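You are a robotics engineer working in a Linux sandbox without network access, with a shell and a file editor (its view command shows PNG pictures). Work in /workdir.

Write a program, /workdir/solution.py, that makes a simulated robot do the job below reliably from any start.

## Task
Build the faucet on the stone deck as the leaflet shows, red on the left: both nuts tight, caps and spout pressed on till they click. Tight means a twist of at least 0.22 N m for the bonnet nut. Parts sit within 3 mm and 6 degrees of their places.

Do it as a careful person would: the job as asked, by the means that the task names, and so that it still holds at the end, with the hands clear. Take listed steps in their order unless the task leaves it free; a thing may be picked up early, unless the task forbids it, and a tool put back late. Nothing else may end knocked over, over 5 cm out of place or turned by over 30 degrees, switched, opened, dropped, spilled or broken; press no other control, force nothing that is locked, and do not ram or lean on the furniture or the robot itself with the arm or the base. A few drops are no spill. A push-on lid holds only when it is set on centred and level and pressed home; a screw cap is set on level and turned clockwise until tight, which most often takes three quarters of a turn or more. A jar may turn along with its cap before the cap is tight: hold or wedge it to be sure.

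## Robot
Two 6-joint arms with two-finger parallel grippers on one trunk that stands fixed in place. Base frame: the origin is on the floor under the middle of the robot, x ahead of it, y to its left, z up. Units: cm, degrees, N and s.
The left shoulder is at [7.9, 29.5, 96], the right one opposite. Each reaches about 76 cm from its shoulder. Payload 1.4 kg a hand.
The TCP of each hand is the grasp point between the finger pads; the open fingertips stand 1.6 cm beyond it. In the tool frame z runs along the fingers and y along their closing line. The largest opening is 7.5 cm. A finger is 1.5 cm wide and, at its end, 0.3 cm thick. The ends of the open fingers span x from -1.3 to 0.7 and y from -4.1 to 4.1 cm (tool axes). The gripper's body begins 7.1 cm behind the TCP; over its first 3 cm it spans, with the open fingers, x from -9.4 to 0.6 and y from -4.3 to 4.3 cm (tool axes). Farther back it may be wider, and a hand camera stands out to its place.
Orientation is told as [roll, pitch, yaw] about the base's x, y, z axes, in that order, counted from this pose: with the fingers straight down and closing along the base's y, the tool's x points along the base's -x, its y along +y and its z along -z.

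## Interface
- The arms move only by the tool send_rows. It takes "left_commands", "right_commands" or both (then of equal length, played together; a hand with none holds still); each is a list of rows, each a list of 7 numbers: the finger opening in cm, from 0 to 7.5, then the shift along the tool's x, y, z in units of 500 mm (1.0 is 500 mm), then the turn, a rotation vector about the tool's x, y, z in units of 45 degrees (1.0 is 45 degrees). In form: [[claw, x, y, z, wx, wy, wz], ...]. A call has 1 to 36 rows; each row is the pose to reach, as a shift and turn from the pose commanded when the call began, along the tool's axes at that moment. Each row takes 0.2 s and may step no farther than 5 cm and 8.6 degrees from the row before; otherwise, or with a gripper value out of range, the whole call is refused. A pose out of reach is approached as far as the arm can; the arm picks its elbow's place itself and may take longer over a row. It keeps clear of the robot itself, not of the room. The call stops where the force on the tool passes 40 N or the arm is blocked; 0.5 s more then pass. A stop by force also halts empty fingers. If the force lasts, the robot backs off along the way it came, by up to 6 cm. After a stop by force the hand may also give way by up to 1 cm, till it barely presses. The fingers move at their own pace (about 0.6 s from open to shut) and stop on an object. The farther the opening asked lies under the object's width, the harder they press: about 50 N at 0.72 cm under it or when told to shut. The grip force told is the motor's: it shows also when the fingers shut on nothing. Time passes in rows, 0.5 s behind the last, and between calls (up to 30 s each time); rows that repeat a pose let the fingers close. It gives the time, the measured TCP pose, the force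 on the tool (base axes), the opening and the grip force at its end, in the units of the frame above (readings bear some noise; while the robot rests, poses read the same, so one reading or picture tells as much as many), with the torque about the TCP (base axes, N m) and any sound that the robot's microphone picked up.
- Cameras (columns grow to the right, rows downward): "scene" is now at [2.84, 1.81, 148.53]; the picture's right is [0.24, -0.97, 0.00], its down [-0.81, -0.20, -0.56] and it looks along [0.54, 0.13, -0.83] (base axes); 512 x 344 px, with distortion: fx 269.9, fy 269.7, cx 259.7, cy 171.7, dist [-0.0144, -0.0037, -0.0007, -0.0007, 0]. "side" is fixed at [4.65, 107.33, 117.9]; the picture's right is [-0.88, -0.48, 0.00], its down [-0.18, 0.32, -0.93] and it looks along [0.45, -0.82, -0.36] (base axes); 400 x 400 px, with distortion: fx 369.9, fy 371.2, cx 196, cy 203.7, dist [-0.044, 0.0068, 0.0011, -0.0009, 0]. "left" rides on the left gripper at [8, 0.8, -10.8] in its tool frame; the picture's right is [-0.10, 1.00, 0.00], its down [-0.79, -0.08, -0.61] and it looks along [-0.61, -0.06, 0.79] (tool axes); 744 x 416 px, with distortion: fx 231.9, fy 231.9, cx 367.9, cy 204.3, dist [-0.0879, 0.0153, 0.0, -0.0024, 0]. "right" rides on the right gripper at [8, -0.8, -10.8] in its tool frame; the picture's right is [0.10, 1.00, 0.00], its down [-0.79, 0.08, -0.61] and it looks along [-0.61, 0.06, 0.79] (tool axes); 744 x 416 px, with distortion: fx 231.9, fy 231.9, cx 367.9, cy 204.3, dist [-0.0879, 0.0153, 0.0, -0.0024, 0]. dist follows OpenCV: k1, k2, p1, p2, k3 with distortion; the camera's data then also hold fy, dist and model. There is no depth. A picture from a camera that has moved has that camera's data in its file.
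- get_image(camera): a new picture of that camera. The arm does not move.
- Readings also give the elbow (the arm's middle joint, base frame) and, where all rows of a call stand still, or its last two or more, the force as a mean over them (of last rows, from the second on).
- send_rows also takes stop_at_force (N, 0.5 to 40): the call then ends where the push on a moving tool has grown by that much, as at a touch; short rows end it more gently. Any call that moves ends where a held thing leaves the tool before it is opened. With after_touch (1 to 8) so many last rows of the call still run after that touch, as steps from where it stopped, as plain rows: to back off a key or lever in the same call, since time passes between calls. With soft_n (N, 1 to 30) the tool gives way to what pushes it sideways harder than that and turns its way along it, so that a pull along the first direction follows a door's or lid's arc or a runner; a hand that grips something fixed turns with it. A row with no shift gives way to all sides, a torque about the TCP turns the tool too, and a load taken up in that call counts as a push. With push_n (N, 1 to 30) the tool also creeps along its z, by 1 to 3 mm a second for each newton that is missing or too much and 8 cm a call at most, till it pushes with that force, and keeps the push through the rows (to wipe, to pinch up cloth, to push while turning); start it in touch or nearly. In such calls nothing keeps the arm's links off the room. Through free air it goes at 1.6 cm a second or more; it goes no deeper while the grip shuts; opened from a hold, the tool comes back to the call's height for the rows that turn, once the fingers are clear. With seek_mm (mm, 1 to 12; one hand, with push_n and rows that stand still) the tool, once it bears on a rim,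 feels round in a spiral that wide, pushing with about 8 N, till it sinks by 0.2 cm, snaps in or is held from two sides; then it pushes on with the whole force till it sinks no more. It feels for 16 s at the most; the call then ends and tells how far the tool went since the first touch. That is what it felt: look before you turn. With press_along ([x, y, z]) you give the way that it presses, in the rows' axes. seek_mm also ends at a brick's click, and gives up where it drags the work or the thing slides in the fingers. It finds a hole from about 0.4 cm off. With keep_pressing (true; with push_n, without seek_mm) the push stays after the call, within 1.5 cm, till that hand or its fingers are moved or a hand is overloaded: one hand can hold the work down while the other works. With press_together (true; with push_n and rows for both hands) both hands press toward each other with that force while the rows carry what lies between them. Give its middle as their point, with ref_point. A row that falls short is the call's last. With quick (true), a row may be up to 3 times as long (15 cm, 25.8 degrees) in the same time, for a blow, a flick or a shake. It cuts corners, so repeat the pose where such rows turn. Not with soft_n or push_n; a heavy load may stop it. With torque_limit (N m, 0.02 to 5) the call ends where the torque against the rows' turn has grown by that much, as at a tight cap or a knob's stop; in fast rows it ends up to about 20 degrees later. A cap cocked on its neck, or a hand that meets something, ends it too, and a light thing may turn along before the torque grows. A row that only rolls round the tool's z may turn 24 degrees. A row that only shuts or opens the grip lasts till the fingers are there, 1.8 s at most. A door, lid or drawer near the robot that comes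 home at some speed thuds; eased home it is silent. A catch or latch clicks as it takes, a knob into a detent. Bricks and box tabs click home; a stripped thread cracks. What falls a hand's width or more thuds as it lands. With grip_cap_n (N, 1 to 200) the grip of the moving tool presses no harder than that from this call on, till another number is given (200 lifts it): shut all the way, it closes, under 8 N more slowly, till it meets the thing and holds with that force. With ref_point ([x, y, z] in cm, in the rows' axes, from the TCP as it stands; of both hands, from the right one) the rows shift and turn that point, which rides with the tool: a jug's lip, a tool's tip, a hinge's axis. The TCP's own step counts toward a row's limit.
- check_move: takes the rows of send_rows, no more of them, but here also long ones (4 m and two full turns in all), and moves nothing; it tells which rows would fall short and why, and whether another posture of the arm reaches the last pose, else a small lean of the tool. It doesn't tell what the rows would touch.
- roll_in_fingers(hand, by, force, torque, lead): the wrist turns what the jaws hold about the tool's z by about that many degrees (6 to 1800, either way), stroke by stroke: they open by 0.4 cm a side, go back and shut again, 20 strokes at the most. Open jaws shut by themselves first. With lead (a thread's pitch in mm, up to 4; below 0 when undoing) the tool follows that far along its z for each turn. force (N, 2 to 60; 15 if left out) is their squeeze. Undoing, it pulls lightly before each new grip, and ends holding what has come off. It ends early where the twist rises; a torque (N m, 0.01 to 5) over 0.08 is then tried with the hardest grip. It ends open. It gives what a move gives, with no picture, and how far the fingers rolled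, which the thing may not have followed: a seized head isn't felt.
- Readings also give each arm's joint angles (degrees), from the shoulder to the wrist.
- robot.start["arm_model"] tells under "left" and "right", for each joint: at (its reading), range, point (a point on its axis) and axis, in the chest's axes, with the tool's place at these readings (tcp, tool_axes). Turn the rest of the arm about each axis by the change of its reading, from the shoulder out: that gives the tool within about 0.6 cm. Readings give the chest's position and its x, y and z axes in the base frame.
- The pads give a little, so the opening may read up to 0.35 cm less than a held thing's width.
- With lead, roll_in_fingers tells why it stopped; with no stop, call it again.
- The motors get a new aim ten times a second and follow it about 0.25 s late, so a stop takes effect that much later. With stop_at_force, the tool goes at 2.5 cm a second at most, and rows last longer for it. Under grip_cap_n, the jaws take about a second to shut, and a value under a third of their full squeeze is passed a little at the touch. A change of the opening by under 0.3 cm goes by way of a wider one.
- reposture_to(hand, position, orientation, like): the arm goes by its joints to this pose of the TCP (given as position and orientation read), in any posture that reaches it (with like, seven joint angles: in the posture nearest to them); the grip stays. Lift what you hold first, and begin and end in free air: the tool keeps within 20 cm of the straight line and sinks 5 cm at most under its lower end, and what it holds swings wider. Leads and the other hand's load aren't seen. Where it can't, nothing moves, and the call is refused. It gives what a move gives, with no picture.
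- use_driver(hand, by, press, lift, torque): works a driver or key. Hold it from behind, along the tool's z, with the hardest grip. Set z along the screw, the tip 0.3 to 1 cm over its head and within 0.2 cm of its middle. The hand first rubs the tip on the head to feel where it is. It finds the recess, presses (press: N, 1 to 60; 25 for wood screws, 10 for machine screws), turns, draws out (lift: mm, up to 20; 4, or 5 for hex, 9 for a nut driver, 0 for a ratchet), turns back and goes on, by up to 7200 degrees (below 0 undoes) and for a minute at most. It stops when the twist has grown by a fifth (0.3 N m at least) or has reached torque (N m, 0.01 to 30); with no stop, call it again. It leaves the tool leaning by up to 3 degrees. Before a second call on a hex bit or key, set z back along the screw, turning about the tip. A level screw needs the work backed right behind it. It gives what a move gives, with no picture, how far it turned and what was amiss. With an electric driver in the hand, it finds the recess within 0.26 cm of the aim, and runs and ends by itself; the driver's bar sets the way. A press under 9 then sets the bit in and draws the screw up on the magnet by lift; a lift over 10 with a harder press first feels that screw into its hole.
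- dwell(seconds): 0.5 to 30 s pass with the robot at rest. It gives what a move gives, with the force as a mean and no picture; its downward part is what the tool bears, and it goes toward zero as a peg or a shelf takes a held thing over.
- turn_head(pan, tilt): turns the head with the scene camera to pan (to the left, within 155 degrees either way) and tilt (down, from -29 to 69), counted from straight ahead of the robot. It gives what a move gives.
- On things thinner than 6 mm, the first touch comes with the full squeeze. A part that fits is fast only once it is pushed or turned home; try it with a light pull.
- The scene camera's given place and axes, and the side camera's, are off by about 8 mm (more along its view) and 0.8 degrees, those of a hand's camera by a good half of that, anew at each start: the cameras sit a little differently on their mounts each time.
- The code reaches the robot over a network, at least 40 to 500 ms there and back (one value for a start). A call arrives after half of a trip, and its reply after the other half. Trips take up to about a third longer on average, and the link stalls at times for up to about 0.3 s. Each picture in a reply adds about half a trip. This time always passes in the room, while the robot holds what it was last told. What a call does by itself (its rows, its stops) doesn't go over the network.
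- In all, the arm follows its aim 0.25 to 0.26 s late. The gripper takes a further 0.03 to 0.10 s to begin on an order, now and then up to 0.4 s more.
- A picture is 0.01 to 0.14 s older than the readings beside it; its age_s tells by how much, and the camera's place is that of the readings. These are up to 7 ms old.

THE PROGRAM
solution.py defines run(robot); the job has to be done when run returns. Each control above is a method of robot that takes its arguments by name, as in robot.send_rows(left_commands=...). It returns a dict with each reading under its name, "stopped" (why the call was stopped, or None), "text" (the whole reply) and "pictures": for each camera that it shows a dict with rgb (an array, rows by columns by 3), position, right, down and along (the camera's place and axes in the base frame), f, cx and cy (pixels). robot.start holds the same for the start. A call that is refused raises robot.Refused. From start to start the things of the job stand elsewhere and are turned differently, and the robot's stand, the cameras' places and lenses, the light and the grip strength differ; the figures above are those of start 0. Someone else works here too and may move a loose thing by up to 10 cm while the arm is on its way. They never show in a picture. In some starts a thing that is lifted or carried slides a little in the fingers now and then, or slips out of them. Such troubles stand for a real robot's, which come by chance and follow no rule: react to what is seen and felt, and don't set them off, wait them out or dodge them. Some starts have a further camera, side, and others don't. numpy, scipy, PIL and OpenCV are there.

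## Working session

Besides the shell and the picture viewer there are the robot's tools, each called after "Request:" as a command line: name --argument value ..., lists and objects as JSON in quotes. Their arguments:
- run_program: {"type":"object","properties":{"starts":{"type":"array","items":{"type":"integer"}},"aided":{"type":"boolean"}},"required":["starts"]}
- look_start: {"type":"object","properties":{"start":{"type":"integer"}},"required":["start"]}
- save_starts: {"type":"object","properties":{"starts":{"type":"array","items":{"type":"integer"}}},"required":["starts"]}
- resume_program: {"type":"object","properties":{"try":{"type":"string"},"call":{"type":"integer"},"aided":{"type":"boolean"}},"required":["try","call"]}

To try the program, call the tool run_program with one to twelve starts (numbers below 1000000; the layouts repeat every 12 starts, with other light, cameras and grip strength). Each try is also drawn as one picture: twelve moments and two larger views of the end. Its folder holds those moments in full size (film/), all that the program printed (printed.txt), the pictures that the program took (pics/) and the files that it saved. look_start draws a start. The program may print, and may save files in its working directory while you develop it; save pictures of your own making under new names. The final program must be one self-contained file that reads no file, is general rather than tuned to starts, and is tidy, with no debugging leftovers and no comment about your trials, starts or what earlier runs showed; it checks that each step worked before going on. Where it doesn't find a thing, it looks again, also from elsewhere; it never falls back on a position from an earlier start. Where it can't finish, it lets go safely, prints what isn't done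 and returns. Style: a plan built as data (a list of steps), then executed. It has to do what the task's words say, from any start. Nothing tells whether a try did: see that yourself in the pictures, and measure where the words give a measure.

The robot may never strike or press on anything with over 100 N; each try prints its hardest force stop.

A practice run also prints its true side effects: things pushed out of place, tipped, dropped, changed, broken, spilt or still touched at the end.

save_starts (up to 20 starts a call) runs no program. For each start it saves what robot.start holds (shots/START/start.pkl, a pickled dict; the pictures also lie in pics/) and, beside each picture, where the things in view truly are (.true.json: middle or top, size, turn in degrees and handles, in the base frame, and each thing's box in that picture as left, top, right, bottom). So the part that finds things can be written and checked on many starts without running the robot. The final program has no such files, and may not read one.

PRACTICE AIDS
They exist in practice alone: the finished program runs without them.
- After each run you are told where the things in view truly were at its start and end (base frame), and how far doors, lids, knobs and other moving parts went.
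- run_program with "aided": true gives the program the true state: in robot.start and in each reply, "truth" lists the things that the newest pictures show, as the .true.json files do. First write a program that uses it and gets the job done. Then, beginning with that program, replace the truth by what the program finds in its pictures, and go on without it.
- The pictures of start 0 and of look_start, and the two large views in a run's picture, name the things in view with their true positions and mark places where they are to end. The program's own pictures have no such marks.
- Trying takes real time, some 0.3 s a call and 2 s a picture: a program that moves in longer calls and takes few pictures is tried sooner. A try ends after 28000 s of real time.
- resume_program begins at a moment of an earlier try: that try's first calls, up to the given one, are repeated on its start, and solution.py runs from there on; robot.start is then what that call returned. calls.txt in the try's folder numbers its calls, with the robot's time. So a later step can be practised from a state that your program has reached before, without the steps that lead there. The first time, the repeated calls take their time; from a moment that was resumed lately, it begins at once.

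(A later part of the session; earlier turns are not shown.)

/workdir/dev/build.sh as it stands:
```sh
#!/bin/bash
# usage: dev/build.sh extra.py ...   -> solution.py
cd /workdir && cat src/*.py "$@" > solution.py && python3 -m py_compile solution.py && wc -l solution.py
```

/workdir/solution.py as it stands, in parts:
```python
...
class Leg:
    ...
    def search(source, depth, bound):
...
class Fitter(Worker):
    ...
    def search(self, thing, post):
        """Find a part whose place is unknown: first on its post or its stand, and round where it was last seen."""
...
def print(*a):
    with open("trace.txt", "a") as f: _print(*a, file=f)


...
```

```bash
cd /workdir; cat src/10_geometry.py | sed -n 1,45p; cat src/40_vision.py
```

```text
import contextlib
import itertools
import math
import re
from dataclasses import dataclass, replace
from functools import cached_property, lru_cache

import cv2
import numpy as np
from scipy.spatial import ConvexHull
from scipy.spatial.transform import Rotation

cv2.setNumThreads(1)

# ----------------------------------------------------------------------------------------------
# Geometry. Lengths are in cm, angles in degrees, poses are 4 x 4 matrices.
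# ----------------------------------------------------------------------------------------------

X, Y, Z = np.eye(3)


def dot(a, b):
    return np.einsum("...i,...i", a, b)


def cross(a, b):
    return a[..., [1, 2, 0]] * b[..., [2, 0, 1]] - a[..., [2, 0, 1]] * b[..., [1, 2, 0]]


def norm(v):
    return np.sqrt(dot(v, v))


def unit(v):
    v = np.asarray(v, float)
    return v / np.maximum(norm(v), 1e-9)[..., None]


def wrap(angle, period=360.0):
    return (angle + period / 2) % period - period / 2


def angle_between(a, b):
    return math.degrees(math.atan2(norm(cross(a, b)), a @ b))



# ----------------------------------------------------------------------------------------------
# Vision: shapes are matched to pictures by their edges and their paints.
# ----------------------------------------------------------------------------------------------

def ramp(value, none, full):
    return np.clip((value - none) / (full - none), 0, 1)


WOOD = np.array([228, 188, 137])
# Steel mirrors what is around it, so its entry tells what cannot be steel and counts against a match.
PAINTS = {
    DARK: lambda r, g, b: ramp(np.maximum(np.maximum(r, g), b), 130, 60),
    RED: lambda r, g, b: ramp(r / g, 1.6, 2.3),
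    BLUE: lambda r, g, b: ramp(b / np.maximum(r, g), 1.15, 1.5),
    BRASS: lambda r, g, b: ramp(b / g, 0.7, 0.5) * ramp(r / g, 1.9, 1.6),
    WHITE: lambda r, g, b: ramp(np.minimum(b, r), 170, 205),
    SKY: lambda r, g, b: ramp(b / r, 0.85, 1.0),
    STEEL: lambda r, g, b: np.maximum(ramp(np.maximum(r, b), 110, 60), ramp(np.minimum(b / g, np.minimum(g / r, r / b)), 0.65, 0.45)),
}
FAST_PAINTS = DARK, RED, BLUE, BRASS, SKY  # these look the same in the shade of the hand


def sample(image, uv, how=cv2.INTER_LINEAR):
    return cv2.remap(image, uv.astype(np.float32), None, how, borderMode=cv2.BORDER_REPLICATE)


class View:
    """A picture with its camera."""
    BINS, MARGIN = 8, 72

    def __init__(self, picture):
        u, _, vt = np.linalg.svd(np.array([picture["right"], picture["down"], picture["along"]], float).T)
        self.pose = frame(picture["position"], u @ vt)
        self.focal = np.array([picture["f"], picture.get("fy", picture["f"])], float)
        self.centre = np.array([picture["cx"], picture["cy"]], float)
        self.lens = [float(k) for k in picture.get("dist", np.zeros(5))]
        self.rgb = np.asarray(picture["rgb"], np.uint8)
        self.size = np.array(self.rgb.shape[1::-1])

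    def halved(self):
        small = object.__new__(View)
        small.pose, small.lens, small.rgb = self.pose, self.lens, cv2.pyrDown(self.rgb)
        small.focal, small.centre, small.size = self.focal / 2, self.centre / 2, np.array(small.rgb.shape[1::-1])
        return small

    @property
    def eye(self):
        return self.pose[:3, 3]

    def project(self, points):
        local = (points - self.eye) @ self.pose[:3, :3]
        flat = (local[..., 0] + 1j * local[..., 1]) / np.maximum(local[..., 2], 0.35 * norm(local) + 1e-9)
        k1, k2, p1, p2, k3 = self.lens
        r2, skew = abs(flat) ** 2, complex(p2, p1)
        bent = flat * (1 + r2 * (k1 + r2 * (k2 + r2 * k3)) + skew.conjugate() * flat) + 2 * skew * r2
        return np.asarray(bent)[..., None].view(float) * self.focal + self.centre

    def jacobian(self, points):
        """Pixels per cm of each point's shift: n x 2 x 3."""
        uv = self.project(points[:, None] + 0.01 * np.eye(4, 3))
        return (uv[:, :3] - uv[:, 3:]).transpose(0, 2, 1) * 100

    def shows(self, points, margin=3):
        uv = self.project(points)
        return ((uv > margin) & (uv < self.size - 1 - margin)).all(-1)

    def exposed(self):
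        """The picture with its brightness and colour cast evened out by the wood of the bench."""
        pixels = self.rgb[::3, ::3].reshape(-1, 3).astype(float)
        r, g, b = pixels.T
        bright = max(np.percentile(r, 90), 100)
        wood = (r > 0.7 * bright) & (abs(b - 0.55 * r) < 0.25 * r) & (abs(g - 0.79 * r) < 0.19 * r)
        return self.rgb * np.float32(WOOD / np.median(pixels[wood], axis=0) if wood.mean() > 0.05 else 235 / bright)

    @cached_property
    def signal(self):
        """Brightness and two colour differences, scaled so that edges of each count alike."""
        return cv2.transform(np.sqrt(self.exposed() + 20), 22 * np.array([[0.33, 0.34, 0.33], [1, -1, 0], [0.45, 0.45, -0.9]]))

    @cached_property
    def maps(self):
        """How well each pixel shows an edge across each direction, then each paint: 0 to 255."""
        smooth = cv2.GaussianBlur(self.signal, (0, 0), 0.6)
        gx, gy = (cv2.Sobel(smooth, cv2.CV_32F, *order, scale=0.125) for order in ((1, 0), (0, 1)))
        xx, xy, yy = (cv2.transform(a * b, np.ones((1, 3))) for a, b in ((gx, gx), (gx, gy), (gy, gy)))
        strength, even, odd = np.sqrt(xx + yy), xx - yy, 2 * xy
        scale = 1 / ((cv2.magnitude(even, odd) * strength + 1e-3) * (strength + 2.5 + 0.6 * cv2.blur(strength, (9, 9))))
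        maps = [np.maximum(even * math.cos(phi) + odd * math.sin(phi), 0) ** 2 * scale
                for phi in np.arange(self.BINS) * 2 * math.pi / self.BINS]
        colours = cv2.split(cv2.GaussianBlur(self.exposed(), (0, 0), 0.6) + np.float32(8))
        maps += [paint(*colours) for paint in PAINTS.values()]
        return np.array([np.pad(cv2.convertScaleAbs(image, alpha=255), self.MARGIN) for image in maps])


class Sketch:
    """What a view would show of a shape: edge points and painted points, less those hidden."""

    def __init__(self, view, shape, others=Shape(), gap_px=3.0, heeded=PAINTS):
        points, directions = shape.edges(view.eye, gap_px / view.focal[0])
        patches, paints = shape.patches(view.eye)
        spots, count = np.vstack([points, patches]), len(points)
        own = ~shape.hides(spots, view.eye)
        shown = own & view.shows(spots)
        shown[shown] = ~others.hides(spots[shown], view.eye)
        self.share = shown[:count].sum() / max(own[:count].sum(), 1)
        self.points, self.directions = points[shown[:count]], directions[shown[:count]]
        painted = {paint: patches[shown[count:] & (paints == paint)] for paint in heeded}
        self.painted = {paint: spots for paint, spots in painted.items() if len(spots) >= 3}

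    def trace(self, view, move):
        """The edge points after the move: in space, in the picture, and their normals there."""
        points, ahead = apply(move, [self.points, self.points + 0.02 * self.directions])
        uv, onward = view.project(np.array([points, ahead]))
        return points, uv, unit(onward - uv)[:, ::-1] * (1, -1)

    def scores(self, view, move, reach):
        """How well the sketch matches when it is moved and then slid by up to reach pixels."""
        _, uv, normals = self.trace(view, move)
        groups = [(np.round(np.arctan2(normals[:, 1], normals[:, 0]) / np.pi * view.BINS) % view.BINS, uv, 1.0)]
        for paint, points in self.painted.items():
            weight = -0.5 if paint == STEEL else 0.35 / len(self.painted.keys() - {STEEL})
            groups.append((view.BINS + paint, view.project(apply(move, points)), weight))
            if paint == WHITE:
                groups += [(view.BINS + foreign, groups[-1][1], -0.5) for foreign in (RED, BLUE)]
            if paint not in (DARK, STEEL):
                hull = cv2.convexHull(uv.astype(np.float32))[:, 0]
                groups.append((view.BINS + paint, hull + 2.5 * unit(hull - hull.mean(0)), -weight))
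        layers = np.concatenate([np.zeros(len(spots)) + layer for layer, spots, _ in groups]).astype(int)
        weights = np.concatenate([np.full(len(spots), weight / len(spots) / 255, np.float32) for _, spots, weight in groups])
        u, v = (np.vstack([spots for _, spots, _ in groups]).round().clip(0, view.size - 1) + view.MARGIN - reach).astype(int).T
        side = 2 * reach[1] + 1, 2 * reach[0] + 1
        windows = np.lib.stride_tricks.sliding_window_view(view.maps, side, axis=(1, 2))
        return (weights @ windows[layers, v, u].reshape(len(u), -1).astype(np.float32)).reshape(side)


@dataclass
class Match:
    pose: np.ndarray
    score: float = 0.0
    spread: np.ndarray = None
    share: float = 0.0


def edge_offsets(view, uv, normals, reach):
    """For each point: how far along its normal the nearest clear edge lies, and how clear it is."""
    steps = np.arange(-reach - 1, reach + 1.01, 0.5)
    line = uv[:, None] + steps[:, None] * normals[:, None]
    along = normals[:, None, ::-1] * (1, -1)
    lines = np.vstack([line - along, line, line + along])
    colours = sample(view.signal, lines, cv2.INTER_CUBIC).reshape(3, *line.shape[:2], 3).sum(0) / 3
    slope, steps = norm(colours[:, 2:] - colours[:, :-2]), steps[1:-1]
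    left, here, right = slope[:, :-2], slope[:, 1:-1], slope[:, 2:]
    merit = (here >= left) * (here > right) * np.sqrt(here) * np.exp(-(steps[1:-1] / reach) ** 2)
    at = np.arange(len(uv)), merit.argmax(1)
    fine = 0.25 * (left[at] - right[at]) / np.minimum(left[at] - 2 * here[at] + right[at], -1e-6)
    return steps[1:-1][at[1]] + fine.clip(-0.3, 0.3), (merit[at] > 0) * ramp(here[at], 2.0, 14.0)


def refine(view, sketch, start, guess, doubt, pivot, reaches):
    """Pull the sketch (drawn at the pose start) onto the picture's edges, held back by the guess."""
    pose, sure = start, np.linalg.inv(doubt)
    for reach in reaches:
        points, uv, normals = sketch.trace(view, pose @ inverse(start))
        offsets, clear = edge_offsets(view, uv, normals, reach)
        J = (normals[:, None] @ view.jacobian(points) @ step_jacobian(points - pivot))[:, 0]
        strayed, step = step_between(guess, pose, pivot), np.zeros(6)
        for _ in range(3):
            weight = clear / (1 + ((offsets - J @ step) / (0.3 * reach)) ** 2) * min(1.0, 60 / len(uv)) / 0.5 ** 2
            H = J.T @ (J * weight[:, None]) + sure
            step = np.linalg.solve(H, J.T @ (weight * offsets) - sure @ strayed)
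        pose = nudged(pose, step, pivot)
    return pose, np.linalg.inv(H)


def locate(view, shape, guess, doubt, pivot, others=Shape(), heeded=FAST_PAINTS):
    """Find a shape near its guessed pose. doubt is the covariance of the guess about the pivot."""
    sketch = Sketch(view, shape.moved(guess), others, 4.0, heeded)
    if len(sketch.points) < 10:
        return Match(guess, 0.0, doubt)
    each = view.jacobian(sketch.points) @ step_jacobian(sketch.points - pivot)
    J = each.mean(0)
    seen = J @ doubt @ J.T + np.eye(2)
    gain, sure = doubt @ J.T @ np.linalg.inv(seen), np.linalg.inv(doubt)
    reach = np.clip(3 * np.sqrt(np.diag(seen)), 3, 70).astype(int)
    slides = np.stack(np.meshgrid(*(np.arange(-r, r + 1) for r in reach)), axis=-1)
    cost = 0.008 * dot(slides @ np.linalg.inv(seen), slides)
    draws = np.random.default_rng(0).standard_normal((48, 6)) @ np.linalg.cholesky(doubt).T
    draws[0] = 0
    draws -= draws @ (gain @ J).T
    normals = sketch.trace(view, np.eye(4))[2]
    warp = np.std((normals[:, None] @ each)[:, 0] @ draws.T)
    found = []
    for step in draws[:math.ceil(8 * warp ** 2)]:
        scores = cv2.GaussianBlur(sketch.scores(view, nudged(np.eye(4), step, pivot), reach), (0, 0), 0.8) - cost
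        found.append((scores.max(), step + gain @ slides.reshape(-1, 2)[scores.argmax()]))
    matches = []
    for _, step in sorted(found, key=lambda item: -item[0])[:3]:
        start = nudged(guess, step, pivot)
        for reaches, gap in (((5, 3.5, 2.5), 4.0), ((2, 1.5, 1.5), 2.5)):
            sketch = Sketch(view, shape.moved(start), others, gap, heeded)
            if len(sketch.points) < 10:
                break
            drawn, (start, cov) = start, refine(view, sketch, start, guess, doubt, pivot, reaches)
        else:
            strayed = step_between(guess, start, pivot)
            score = sketch.scores(view, start @ inverse(drawn), np.zeros(2, int)).item()
            matches.append(Match(start, score - 0.002 * strayed @ sure @ strayed, cov, sketch.share))
    return max(matches, key=lambda match: match.score, default=Match(guess, 0.0, doubt))
```

```bash
cd /workdir; sed -n 45,118p src/10_geometry.py; cat src/20_shapes.py; sed -n 1,111p src/50_kinematics.py; cat src/60_belief.py
```

```text
def heading(v):
    return math.degrees(math.atan2(v[1], v[0]))


def turn(vector):
    return cv2.Rodrigues(np.radians(np.array(vector, float)))[0]


def turn_of(R):
    return Rotation.from_matrix(R).as_rotvec(degrees=True)


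def turn_onto(a, b):
    """The smallest rotation that takes direction a to direction b."""
    return turn(unit(cross(a, b)) * angle_between(a, b))


def frame(p=(0, 0, 0), R=np.eye(3)):
    T = np.eye(4)
    T[:3, :3], T[:3, 3] = R, p
    return T


def upright(p, yaw=0.0):
    return frame(p, turn(Z * yaw))


def inverse(T):
    return frame(-T[:3, :3].T @ T[:3, 3], T[:3, :3].T)


def apply(T, points):
    return np.asarray(points, float) @ T[:3, :3].T + T[:3, 3]


def shifted(T, shift):
    return frame(T[:3, 3] + shift, T[:3, :3])


def swung(T, R, pivot):
    return frame(pivot + R @ (T[:3, 3] - pivot), R @ T[:3, :3])


def nudged(T, step, pivot):
    """T turned by step[3:] about the pivot and shifted by step[:3]."""
    return shifted(swung(T, turn(step[3:]), pivot), step[:3])


def step_between(A, B, pivot):
    """The step that nudges A into B."""
    D = B @ inverse(A)
    return np.r_[apply(D, pivot) - pivot, turn_of(D[:3, :3])]


def line(A, B, gap=2.5):
    """Poses along the straight way from A to B, without A."""
    step = step_between(A, B, A[:3, 3])
    count = math.ceil(max(norm(step[:3]) / gap, norm(step[3:]) / 8) + 1e-6)
    return [nudged(A, step * k / count, A[:3, 3]) for k in range(1, count + 1)]


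def step_jacobian(arms):
    """How points at these offsets from the pivot move with a step: n x 3 x 6."""
    spin = np.radians(cross(np.eye(3), arms[:, None])).transpose(0, 2, 1)
    return np.concatenate([np.broadcast_to(np.eye(3), spin.shape), spin], axis=2)


def spread(shift, tilt, R=np.eye(3)):
    """Covariance of a step from its standard deviations along the axes R."""
    cov = np.zeros((6, 6))
    cov[:3, :3], cov[3:, 3:] = R * np.square(shift) @ R.T, R * np.square(tilt) @ R.T
    return cov


# ----------------------------------------------------------------------------------------------
# Shapes: cones and convex blocks, for finding things in pictures and for keeping clear of them.
# ----------------------------------------------------------------------------------------------

BARE, DARK, RED, BLUE, BRASS, WHITE, SKY, STEEL = range(-1, 7)


def dealt(counts):
    """For items that are to get so many points each: each point's item, and its share of the way along it."""
    counts = counts.astype(int)
    item = np.repeat(np.arange(len(counts)), counts)
    return item, ((np.arange(len(item)) - (np.cumsum(counts) - counts)[item] + 0.5) / counts[item])[:, None]


class Shape:
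    """cones: rows of foot, axis, length, radius at the foot, slope, paint, whether the foot's and the head's
    rims show as edges, bore. blocks: the planes of each. lines: the ends of the blocks' edges that show.
    marks: rows of a point and the paint there."""

    def __init__(self, cones=(), blocks=(), lines=(), marks=()):
        self.cones, self.blocks = np.reshape(cones, (-1, 13)), list(blocks)
        self.lines, self.marks = np.reshape(lines, (-1, 2, 3)), np.reshape(marks, (-1, 4))
        self.foot, self.axis = self.cones[:, :3], self.cones[:, 3:6]
        self.length, self.radius, self.slope, self.paint, self.foot_rim, self.head_rim, self.bore = self.cones[:, 6:].T

    def __add__(self, other):
        return joined([self, other])

    def moved(self, T):
        cones = np.hstack([apply(T, self.foot), self.axis @ T[:3, :3].T, self.cones[:, 6:]])
        back = inverse(T) if self.blocks else None
        marks = np.hstack([apply(T, self.marks[:, :3]), self.marks[:, 3:]])
        return Shape(cones, [planes @ back for planes in self.blocks], apply(T, self.lines), marks)

    @cached_property
    def planes(self):
        return np.vstack(self.blocks), np.cumsum([0] + [len(planes) for planes in self.blocks[:-1]])

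    def facing(self, eye):
        """For each cone the direction across its axis toward the eye, and the one across both."""
        side = unit(cross(self.axis, eye - self.foot + (1e-5, 2e-5, 3e-5)))
        return cross(side, self.axis), side

    def edges(self, eye, angle):
        """Points on the rims, outlines and lines, about that angle (radians) apart, and the edges' directions."""
        front, side = self.facing(eye)
        gap = angle * norm(eye - self.foot)
        head, head_radius = self.foot + self.length[:, None] * self.axis, self.radius + self.slope * self.length
        radii = np.array([self.radius * self.foot_rim, head_radius * self.head_rim, self.bore])
        rim, share = dealt(((radii > 0) * 2 * np.maximum(3, np.round(np.pi * radii / gap))).ravel())
        cone, cos, sin = rim % max(len(gap), 1), np.cos(2 * np.pi * share), np.sin(2 * np.pi * share)
        points = [np.vstack([self.foot, head, head])[rim] + radii.ravel()[rim, None] * (cos * front[cone] + sin * side[cone])]
        directions = [cos * side[cone] - sin * front[cone]]

        c = (self.radius + self.slope * dot(eye - self.foot, self.axis)) / np.maximum(dot(eye - self.foot, front), 1e-6)
        cone, share = dealt((abs(c) < 0.98) * np.round(self.length / gap))
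        for sign in (-1, 1):
            radial = c[cone, None] * front[cone] + sign * np.sqrt(1 - c[cone, None] ** 2) * side[cone]
            directions.append(self.axis[cone] + self.slope[cone, None] * radial)
            points.append(self.foot[cone] + self.radius[cone, None] * radial + share * self.length[cone, None] * directions[-1])

        along = self.lines[:, 1] - self.lines[:, 0]
        line, share = dealt(np.maximum(1, np.round(norm(along) / norm(eye - self.lines.mean(1)) / angle / 3)))
        return np.vstack(points + [self.lines[line, 0] + share * along[line]]), unit(np.vstack(directions + [along[line]]))

    def patches(self, eye):
        """Points on the painted surfaces that face the eye and in the bores that it looks into, and their paints."""
        front, side = self.facing(eye)
        share = np.repeat([0.3, 0.7, 1.0, 1.0], [3, 3, 6, 6])
        phi = np.concatenate([[-0.6, 0.0, 0.6] * 2, np.arange(12) * np.pi / 3])[:, None]
        height = np.outer(self.length, share)
        radius = self.radius[:, None] + self.slope[:, None] * height
        radius[:, 6:12], radius[:, 12:] = (radius[:, 6:12] + self.bore[:, None]) / 2, 0.4 * self.bore[:, None]
        points = (self.foot[:, None] + height[..., None] * self.axis[:, None]
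                  + radius[..., None] * (np.cos(phi) * front[:, None] + np.sin(phi) * side[:, None]))
        looked_into = (self.bore > 0) & (dot(unit(eye - points[:, -1]), self.axis) > 0.2)
        paints = np.repeat(np.array([self.paint, np.where(looked_into, DARK, BARE)]).T, [12, 6], axis=1)
        return np.vstack([points[paints != BARE], self.marks[:, :3]]), np.append(paints[paints != BARE], self.marks[:, 3])

    @cached_property
    def skin(self):
        """Points all over the cones."""
        front, side = self.facing(np.array([97.0, 61.0, 13.0]))
        phi, height = np.arange(8)[:, None, None, None] * np.pi / 4, np.outer(np.linspace(0, 1, 4), self.length)[..., None]
        radius = self.radius[:, None] + self.slope[:, None] * height
        return (self.foot + height * self.axis + radius * (np.cos(phi) * front + np.sin(phi) * side)).reshape(-1, 3)

    def distance(self, points):
        """Roughly how far each point lies outside the shape."""
        h = points @ self.axis.T - dot(self.foot, self.axis)
        r2 = dot(points, points)[..., None] - 2 * points @ self.foot.T + dot(self.foot, self.foot) - h * h
        across = np.sqrt(np.maximum(r2, 0)) - self.radius - self.slope * np.clip(h, 0, self.length)
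        along = np.maximum(-h, h - self.length)
        gap = np.where((across > 0) & (along > 0), np.hypot(across, along), np.maximum(across, along)).min(-1, initial=99.0)
        if self.blocks:
            planes, starts = self.planes
            gap = np.minimum(gap, np.maximum.reduceat(points @ planes[:, :3].T + planes[:, 3], starts, axis=-1).min(-1))
        return gap

    def hides(self, points, eye, skin=0.015):
        """Which of the points the shape hides from the eye."""
        ray, hidden = eye - points, np.zeros(len(points), bool)
        if len(self.cones):
            h, dh = points @ self.axis.T - dot(self.foot, self.axis), ray @ self.axis.T + 1e-9
            enters, leaves = (skin - h) / dh, (self.length - skin - h) / dh
            t0, t1 = np.maximum(np.minimum(enters, leaves), 0), np.minimum(np.maximum(enters, leaves), 1)
            r, dr = self.radius - skin + self.slope * h, self.slope * dh
            a = dot(ray, ray)[:, None] - dh * dh - dr * dr
            b = dot(points, ray)[:, None] - ray @ self.foot.T - h * dh - r * dr
            c = dot(points, points)[:, None] - 2 * points @ self.foot.T + dot(self.foot, self.foot) - h * h - r * r
            t = np.array([t0, t1, np.minimum(np.maximum(-b / np.maximum(a, 1e-9), t0), t1)])
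            hidden = ((((a * t + 2 * b) * t + c).min(0) < 0) & (t0 < t1)).any(1)
        if self.blocks and len(points):
            planes, starts = self.planes
            rate = ray @ planes[:, :3].T + 1e-9
            t = -(points @ planes[:, :3].T + planes[:, 3] + skin) / rate
            enters = np.maximum.reduceat(np.where(rate < 0, np.maximum(t, 0), 0), starts, axis=1)
            hidden |= (enters < np.minimum.reduceat(np.where(rate > 0, np.minimum(t, 1), 1), starts, axis=1)).any(1)
        return hidden


def joined(shapes):
    return Shape(np.vstack([shape.cones for shape in shapes]), [planes for shape in shapes for planes in shape.blocks],
                 np.vstack([shape.lines for shape in shapes]), np.vstack([shape.marks for shape in shapes]))


def cone(a, b, ra, rb, paint=BARE, rims="", bore=0.0):
    """A cut cone from a to b. rims names the circles that show as edges: f for the foot's, h for the head's."""
    along = np.subtract(b, a)
    return Shape([*a, *unit(along), norm(along), ra, (rb - ra) / norm(along), paint, "f" in rims, "h" in rims, bore])


def lathe(*rows):
    """A turned part from rows of (from z, to z, radius there, radius here, paint, rims, bore)."""
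    return joined([cone(Z * z0, Z * z1, *rest) for z0, z1, *rest in rows])


def tube(path, radius):
    return joined([cone(a, b, radius, radius) for a, b in zip(path, path[1:])])


def block(corners, lines=()):
    """The convex hull of the corners. lines are the pairs of them that show as edges."""
    corners = np.array(corners, float)
    return Shape(blocks=[np.unique(ConvexHull(corners).equations.round(5), axis=0)], lines=[corners[list(pair)] for pair in lines])


def box(lo, hi, shown=False):
    lines = [(i, i | bit) for i in range(8) for bit in (1, 2, 4) if shown and not i & bit]
    return block(list(itertools.product(*zip(lo, hi))), lines)


def painted(half, height, paint):
    """Marks all over a level rectangle."""
    return Shape(marks=[(*half * share, height, paint) for share in itertools.product((-0.8, -0.3, 0.3, 0.8), repeat=2)])


# ----------------------------------------------------------------------------------------------
# The arms' build: six joints from the shoulder to the wrist.
# ----------------------------------------------------------------------------------------------

SIDES = ("left", "right")
OTHER = {"left": "right", "right": "left"}
MIRROR = {"left": -1.0, "right": 1.0}
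SHOULDER = {"left": np.array([6.0, 30.0, 96.0]), "right": np.array([6.0, -30.0, 96.0])}
SHOULDER_ARM, UPPER_ARM, FOREARM, WRIST, ELBOW_KINK = 2.0, 26.4, 25.225, 7.4, 13.755
WRIST_IN_TOOL, LINK_RADIUS = np.array([-4.4, 0.0, -16.63]), 4.0
JOINT_RANGE = np.array([[-148, 173], [-88, 118], [ELBOW_KINK, 155], [-88, 88], [2, 178], [-118, 118]])
LEAST_SPARE = 0.55  # with less reach left over, the elbow may snap through
FINGERS_DOWN = np.diag([-1.0, 1.0, -1.0])
FINGERTIP, FINGER_END, PAD = np.array([(0.7, 0.0, 1.6), (0.1, 0.0, 1.6), (0.0, 0.0, 0.7)])
CAMERA_MOUNT = {side: upright((0, 0, 0), -5.6 * MIRROR[side]) @ frame((8.06, 0, -10.78), turn(Y * -37.73) @ turn(Z * 90))
                for side in SIDES}


def leaning(yaw, lean):
    """The tool's axes with the fingers closing level and leaning from straight down toward yaw."""
    return turn(Z * yaw) @ turn(Y * -lean) @ FINGERS_DOWN


def forward(side, q):
    """The tool's pose, and a point and the axis of each joint."""
    mirror = MIRROR[side]
    swing, lift, elbow, pitch, splay, roll = np.radians(q)
    out = np.array([math.cos(mirror * swing), math.sin(mirror * swing), 0.0])
    across = np.array([-out[1], out[0], 0.0])
    slopes = lift + np.array([0, elbow - math.radians(ELBOW_KINK), elbow + pitch, elbow + pitch + math.pi / 2])
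    upper, fore, wrist, under = np.outer(np.sin(slopes), out) + np.outer(np.cos(slopes), Z)
    points = np.cumsum([SHOULDER[side], SHOULDER_ARM * out, UPPER_ARM * upper, FOREARM * fore, WRIST * wrist, 0 * Z], axis=0)
    z = wrist * math.sin(splay) + across * mirror * math.cos(splay)
    x = under * math.cos(roll) + cross(z, under) * mirror * math.sin(roll)
    R = np.c_[x, cross(z, x), z]
    return frame(points[-1] - R @ WRIST_IN_TOOL, R), points, np.array([mirror * Z, across, across, across, mirror * under, mirror * z])


def solve(side, poses):
    """The joint angles for a pose, or for each of many, and the reach that is left over there."""
    mirror, x, z = MIRROR[side], poses[..., :3, 0], poses[..., :3, 2]
    centre = poses[..., :3, :3] @ WRIST_IN_TOOL + poses[..., :3, 3] - SHOULDER[side]
    out = unit(centre * (1, 1, 0))
    slope = np.arctan2(dot(z, out), z[..., 2]) % (2 * np.pi)
    ahead, up = dot(centre, out) - SHOULDER_ARM - WRIST * np.sin(slope), centre[..., 2] - WRIST * np.cos(slope)
    span = np.hypot(ahead, up)
    bend = np.arccos(np.clip((span ** 2 - UPPER_ARM ** 2 - FOREARM ** 2) / (2 * UPPER_ARM * FOREARM), -1, 1))
    lift = np.arctan2(ahead, up) - np.arctan2(FOREARM * np.sin(bend), UPPER_ARM + FOREARM * np.cos(bend))
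    elbow = bend + math.radians(ELBOW_KINK)
    under = out * np.cos(slope)[..., None] - Z * np.sin(slope)[..., None]
    q = (mirror * np.arctan2(out[..., 1], out[..., 0]), lift, elbow, slope - lift - elbow,
         np.arccos(np.clip(mirror * cross(out, z)[..., 2], -1, 1)), mirror * np.arctan2(dot(cross(under, x), z), dot(under, x)))
    return np.degrees(np.stack(q, axis=-1)), UPPER_ARM + FOREARM - span


def leeway(q):
    """How far the joints are from the ends of their ranges."""
    return np.minimum(q - JOINT_RANGE[:, 0], JOINT_RANGE[:, 1] - q).min(-1)


def links(side, poses):
    """For each of these poses of the hand: points along the arm, from the wrist to halfway up the forearm."""
    _, lift, elbow, pitch, _, _ = np.radians(solve(side, poses)[0]).T[..., None]
    centre = poses[:, :3, :3] @ WRIST_IN_TOOL + poses[:, :3, 3]
    wrist, fore = (outward(side, centre) * np.sin(slope) + Z * np.cos(slope)
                   for slope in (lift + elbow + pitch, lift + elbow - math.radians(ELBOW_KINK)))
    return np.stack([centre - WRIST / 2 * wrist] + [centre - WRIST * wrist - up * fore for up in (0, 4.5, 9, 13.5)], axis=1)


def strain(side, poses):
    """How ill a pose suits the arm: endless if it is beyond its reach or its joints' ranges."""
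    q, spare = solve(side, poses)
    fits = (spare > 0.8) & (leeway(q) > 7) & (abs(q[..., 4] - 90) < 65)
    return np.where(fits, 6 / np.maximum(spare, 0.1) + ((q[..., 4] - 90) / 50) ** 2 + (q[..., 5] / 100) ** 2, np.inf)


def outward(side, point):
    return unit((point - SHOULDER[side]) * (1, 1, 0))


def within_reach(side, pose, spare=2.0):
    """The pose, drawn in toward the shoulder as far as it must be."""
    while norm((pose[:3, 3] - SHOULDER[side])[:2]) > 15:
        q, left_over = solve(side, pose)
        if left_over >= spare and q[3] < JOINT_RANGE[3, 1] - 3:
            break
        pose = shifted(pose, -0.3 * outward(side, pose[:3, 3]))
    return pose


def polar(side, bearing, radius, height, lean):
    return frame(SHOULDER[side] * (1, 1, 0) + turn(Z * bearing) @ (radius, 0, height), leaning(bearing, lean))


def hand_yaw(pose):
    return heading(cross(pose[:3, 1], Z))


def gravity_load(points, axes):
    """Roughly the torque of the arm's own weight on each joint, as a share of the most it bears."""
    masses = np.array([(points[1] + points[2]) / 2, (points[2] + points[3]) / 2, points[3], points[4]])
    weights = np.array([1.0, 1.0, 0.5, 1.0]) * (np.arange(6)[:, None] <= np.array([1, 2, 3, 5]))
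    torques = np.einsum("jm,jmi,ji->j", weights, cross(masses - points[:, None], -Z), axes)
    return torques / np.array([1, 120, 60, 10, 10, 10])


# A finger's sections in the tool frame: z, its back in x, its inner and outer face in y.
FINGER_SECTIONS = [(1.35, -0.48, 0.0, 0.24), (0.05, -1.62, 0.0, 0.47), (-1.05, -2.34, 0.0, 0.66),
                   (-4.65, -5.95, 0.31, 2.14), (-7.1, -8.8, 0.31, 2.6)]


# ----------------------------------------------------------------------------------------------
# Belief: one Kalman filter over the arms' errors, the cameras' mounts and the poses of things.
# ----------------------------------------------------------------------------------------------

def carry(T):
    """Turns a step about the origin of the frame T into one about the origin that T is given from."""
    R = T[:3, :3]
    return np.block([[R, np.radians(cross(T[:3, 3], R.T).T)], [np.zeros((3, 3)), R]])


@dataclass
class Estimate:
    """A pose, and its step about the origin for an error in each unknown."""
    pose: np.ndarray
    sway: np.ndarray

    def __matmul__(self, other):
        if isinstance(other, Estimate):
            return Estimate(self.pose @ other.pose, self.sway + carry(self.pose) @ other.sway)
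        return Estimate(self.pose @ other, self.sway)

    def inverse(self):
        back = inverse(self.pose)
        return Estimate(back, -carry(back) @ self.sway)

    def about(self, pivot):
        return carry(frame(-pivot)) @ self.sway


class Belief:
    """Each name stands for six unknowns: a pose, or one number for each joint."""

    def __init__(self, names):
        self.slots = {name: slice(6 * i, 6 * i + 6) for i, name in enumerate(names)}
        self.mean, self.cov = np.zeros(6 * len(names)), np.zeros((6 * len(names),) * 2)
        self.poses = {}

    def pick(self, name):
        return np.eye(len(self.mean))[self.slots[name]]

    def fixed(self, pose):
        return Estimate(pose, np.zeros((6, len(self.mean))))

    def frame(self, name):
        return Estimate(self.poses[name], carry(frame(self.poses[name][:3, 3])) @ self.pick(name))

    def doubt(self, estimate, pivot):
        return estimate.about(pivot) @ self.cov @ estimate.about(pivot).T

    def blur(self, name, noise):
        self.cov[self.slots[name], self.slots[name]] += noise

    def fade(self, name, keep, sigma):
        """Forget part of what is known of these unknowns."""
        slot = self.slots[name]
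        self.mean[slot] *= keep
        self.cov[slot] *= keep
        self.cov[:, slot] *= keep
        self.blur(name, np.diag((1 - keep ** 2) * sigma ** 2 * np.ones(6)))

    def assign(self, name, estimate, noise):
        change = np.eye(len(self.mean))
        change[self.slots[name]] = estimate.about(estimate.pose[:3, 3])
        self.poses[name], self.cov = estimate.pose, change @ self.cov @ change.T
        self.blur(name, noise)

    def learn(self, H, before, step, after):
        """A measurement moved H by step, and narrowed its covariance from before to after."""
        gain = self.cov @ H.T @ np.linalg.inv(before)
        self.cov = self.cov - gain @ (before - after) @ gain.T
        self.cov = (self.cov + self.cov.T) / 2
        change = gain @ step
        self.mean += change
        for name, pose in self.poses.items():
            self.poses[name] = nudged(pose, change[self.slots[name]], pose[:3, 3])
```

```bash
cd /workdir; dev/build.sh; python3 -m pyflakes solution.py 2>&1 | head; python3 - <<'EOF'
import ast, re, collections
s = open('/workdir/solution.py').read()
t = ast.parse(s)
names = collections.Counter(re.findall(r"[A-Za-z_][A-Za-z_0-9]*", s))
defs = set()
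for n in ast.walk(t):
    if isinstance(n, (ast.FunctionDef, ast.ClassDef)): defs.add(n.name)
    if isinstance(n, ast.Name) and isinstance(n.ctx, ast.Store): defs.add(n.id)
    if isinstance(n, ast.Attribute) and isinstance(n.ctx, ast.Store): defs.add(n.attr)
    if isinstance(n, ast.arg): defs.add(n.arg)
    if isinstance(n, ast.alias): defs.add((n.asname or n.name))
print("once:", sorted(d for d in defs if names[d] < 2))
L = [len(l) for l in s.split("\n")]
print({k: sum(l > k for l in L) for k in (100, 120, 130, 140)}, max(L))
print([l for l in s.split("\n") if re.search(r"start \d|trial|debug|TODO|earlier run", l)])
EOF
```

```text
2366 solution.py
python3.13: No module named pyflakes
once: ['__add__', '__matmul__', 'run']
{100: 289, 120: 79, 130: 21, 140: 2} 146
[]
```

```bash
cd /workdir; python3 - <<'EOF'
import ast, re
s = open('/workdir/solution.py').read()
t = ast.parse(s)
for c in ast.walk(t):
    if isinstance(c, ast.ClassDef):
        for f in c.body:
            name = f.name if isinstance(f, ast.FunctionDef) else f.target.id if isinstance(f, ast.AnnAssign) else None
            if name and not name.startswith("__") and not re.search(r"\.%s\b" % name, s): print("unused attr", c.name, name)
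for f in ast.walk(t):
    if isinstance(f, ast.FunctionDef):
        loads = {n.id for n in ast.walk(f) if isinstance(n, ast.Name) and isinstance(n.ctx, ast.Load)}
        stores = {n.id for n in ast.walk(f) if isinstance(n, ast.Name) and isinstance(n.ctx, ast.Store)} | {a.arg for a in f.args.args}
        if stores - loads - {"_", "self"}: print("unused local", f.name, stores - loads - {"_", "self"})
EOF
awk 'length > 130 {print FILENAME":"FNR": "$0}' src/*.py
```

```text
unused attr Belief doubt
unused attr Worker stand_clear
unused attr Fitter find_all
unused attr Fitter draw_near
unused attr Fitter press_home
unused attr Fitter tighten
unused attr Fitter inspect
src/20_shapes.py:147:     return Shape(blocks=[np.unique(ConvexHull(corners).equations.round(5), axis=0)], lines=[corners[list(pair)] for pair in lines])
src/30_things.py:47:     arm = arm.moved(frame(Z * 1.35, turn(Y * 90))) + Shape(marks=[(x, 0, 2.18 if x < 1 else 1.85, WHITE) for x in (0.8, 1.8, 2.5)])
src/30_things.py:160:              slender=True, rests=(on_its_side(7, 1.3, -2, 90), on_its_side(7, 1.3, -2, -90)), waists=(Grip(5.8, 2.12), Grip(8.0, 2.12)))
src/40_vision.py:20:     STEEL: lambda r, g, b: np.maximum(ramp(np.maximum(r, b), 110, 60), ramp(np.minimum(b / g, np.minimum(g / r, r / b)), 0.65, 0.45)),
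src/50_kinematics.py:38:     return frame(points[-1] - R @ WRIST_IN_TOOL, R), points, np.array([mirror * Z, across, across, across, mirror * under, mirror * z])
src/50_kinematics.py:112: HAND_CORNERS = np.array([(x, sign * y, z) for x, y, z in ((0.1, 0.5, 1.6), (-9.4, 4.3, -7.1), (10, 1.2, -11)) for sign in (1, -1)])
src/50_kinematics.py:138:         rods.append([(0.66 - r, inner + r, z, r), (back / 2, inner + 0.8 * r, z, 0.8 * r), (back + r / 2, inner + r / 2, z, r / 2)])
src/70_arm.py:97:         marks = np.r_[0, np.cumsum(np.max([norm(steps[:, :3]) / pace, norm(steps[:, 3:]) / 8, bends / pace / 1.3], axis=0) + 1e-6)]
src/80_scene.py:181:             if other.score > max(match.score + 0.06, least if thing.holder else thing.kind.faint, 0.8 * thing.kind.plain * thing.kind.large):
src/80_scene.py:284:         return [Thing(thing.kind)] * (thing.on_stand and thing.kind.has_stand) + [Thing(thing.kind, rest) for rest in thing.kind.rests]
src/85_planning.py:86:             if grip.bite and clearances(self.own, side, [holds[0].hand(self.pose)], hand_balls(side, grip.width))[0].min() < -0.15:
src/85_planning.py:101:         clear = shifted(hold.hand(self.pose, hold.clear(self.thing, self.pose) + 2.5), -1.5 * outward(hold.side, self.pose[:3, 3]))
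src/85_planning.py:254:         room = np.minimum(*clearances(others, hook.side, [*poses, *raised], hand_balls(hook.side, 0.0))).min() if cost < np.inf else 0
src/85_planning.py:263:     choices = itertools.product(SIDES, (38, 45, 50, 55, 61, 65, 69, 74), (90, -90, 50, -50), range(-28, 29, 7), (0.4, 0.0, -0.6, -1.2))
src/85_planning.py:266:     for x, y in itertools.product((*np.arange(-0.5, -3, -0.5), *range(-3, -16, -2)), range(-24, 25, 2)) if hooks[0][0] < least else ():
src/85_planning.py:268:         if norm(slide) > 2 and not np.ptp(scene.floor(foot + path(slide))) and scene.room(foot + path(slide), others).min() > least_room:
src/85_planning.py:287:         lambda where: np.maximum(source.costs[where][..., None], np.maximum.accumulate(swept.costs[where][..., passed], -1)) + shortfall,
src/85_planning.py:306:             stops[1:1] = [within_reach(side, shifted(end, Z * (level - end[2, 3]))) if level > end[2, 3] + 0.5 else None for end in stops]
src/85_planning.py:313:             rooms, wanted = room(poses), np.minimum(*(end - 0.2 + 0.3 * norm((poses - pose)[:, :2, 3]) for end, pose in zip(ends, (start, goal))))
src/85_planning.py:321:     """Two poses from which the hand's camera sees these points well, the nearer one last. They also keep off the shunned shape."""
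src/85_planning.py:324:         return not hidden.any() and np.min(clearances(obstacles + shunned, side, poses[i:i + 1], hand_balls(side, FULLY_OPEN))) > 4
```

```bash
cd /workdir; grep -E "has moved|not where it was" runs/*/trace.txt runs/*/printed.txt 2>/dev/null | sed -E 's#runs/##; s#/(trace|printed).txt##' | cut -c1-130 | uniq -c | head -60; ls runs/030_start57; cat runs/030_start57/printed.txt | head
```

```text
      2 014_start5:fit tall base hot: the tall base has moved
      1 021_start14:fit white rod cap guide: the white rod cap has moved
      3 021_start14:fit white rod cap guide: the white rod cap is not where it was
      1 021_start4:fit cross handle hot: the cross handle is not where it was
      6 022_start3:fit spout shank: the spout is not where it was
      1 024_start38:press_home gasket shank: the gasket has moved
      3 024_start38:press_home gasket shank: the gasket is not where it was
      1 024_start40:fit cross handle cold: the cross handle has moved
      1 026_start43:fit bonnet nut hot: the bonnet nut is not where it was
      1 026_start43:press_home white rod cap guide: the white rod cap has moved
      2 026_start43:press_home white rod cap guide: the white rod cap is not where it was
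      1 026_start44:press_home lift rod guide: the lift rod is not where it was
      1 026_start44:fit spout shank: the spout is not where it was
      1 026_start45:fit spout shank: the spout has moved
      2 028_start49:fit tall base cold: the tall base is not where it was
      1 030_start55:fit red index cap hot: the red index cap is not where it was
      1 030_start57:fit gasket shank: the gasket has moved
calls.txt
film
film.png
looks
moves.pkl
pics
printed.txt
solution.py
state_0.pkl
state_16.pkl
state_17.pkl
state_18.pkl
state_19.pkl
state_20.pkl
state_21.pkl
state_22.pkl
state_23.pkl
state_24.pkl
state_25.pkl
state_26.pkl
state_27.pkl
state_28.pkl
state_29.pkl
state_30.pkl
state_31.pkl
state_32.pkl
state_33.pkl
state_34.pkl
state_35.pkl
state_36.pkl
state_37.pkl
state_38.pkl
state_39.pkl
state_40.pkl
state_41.pkl
state_42.pkl
state_43.pkl
state_44.pkl
state_45.pkl
state_46.pkl
state_47.pkl
state_48.pkl
state_49.pkl
state_50.pkl
state_51.pkl
state_52.pkl
state_53.pkl
state_54.pkl
state_55.pkl
state_56.pkl
state_57.pkl
state_58.pkl
state_end.pkl
trace.txt
END [] calls 784 t 1599.3 cpu 148
```

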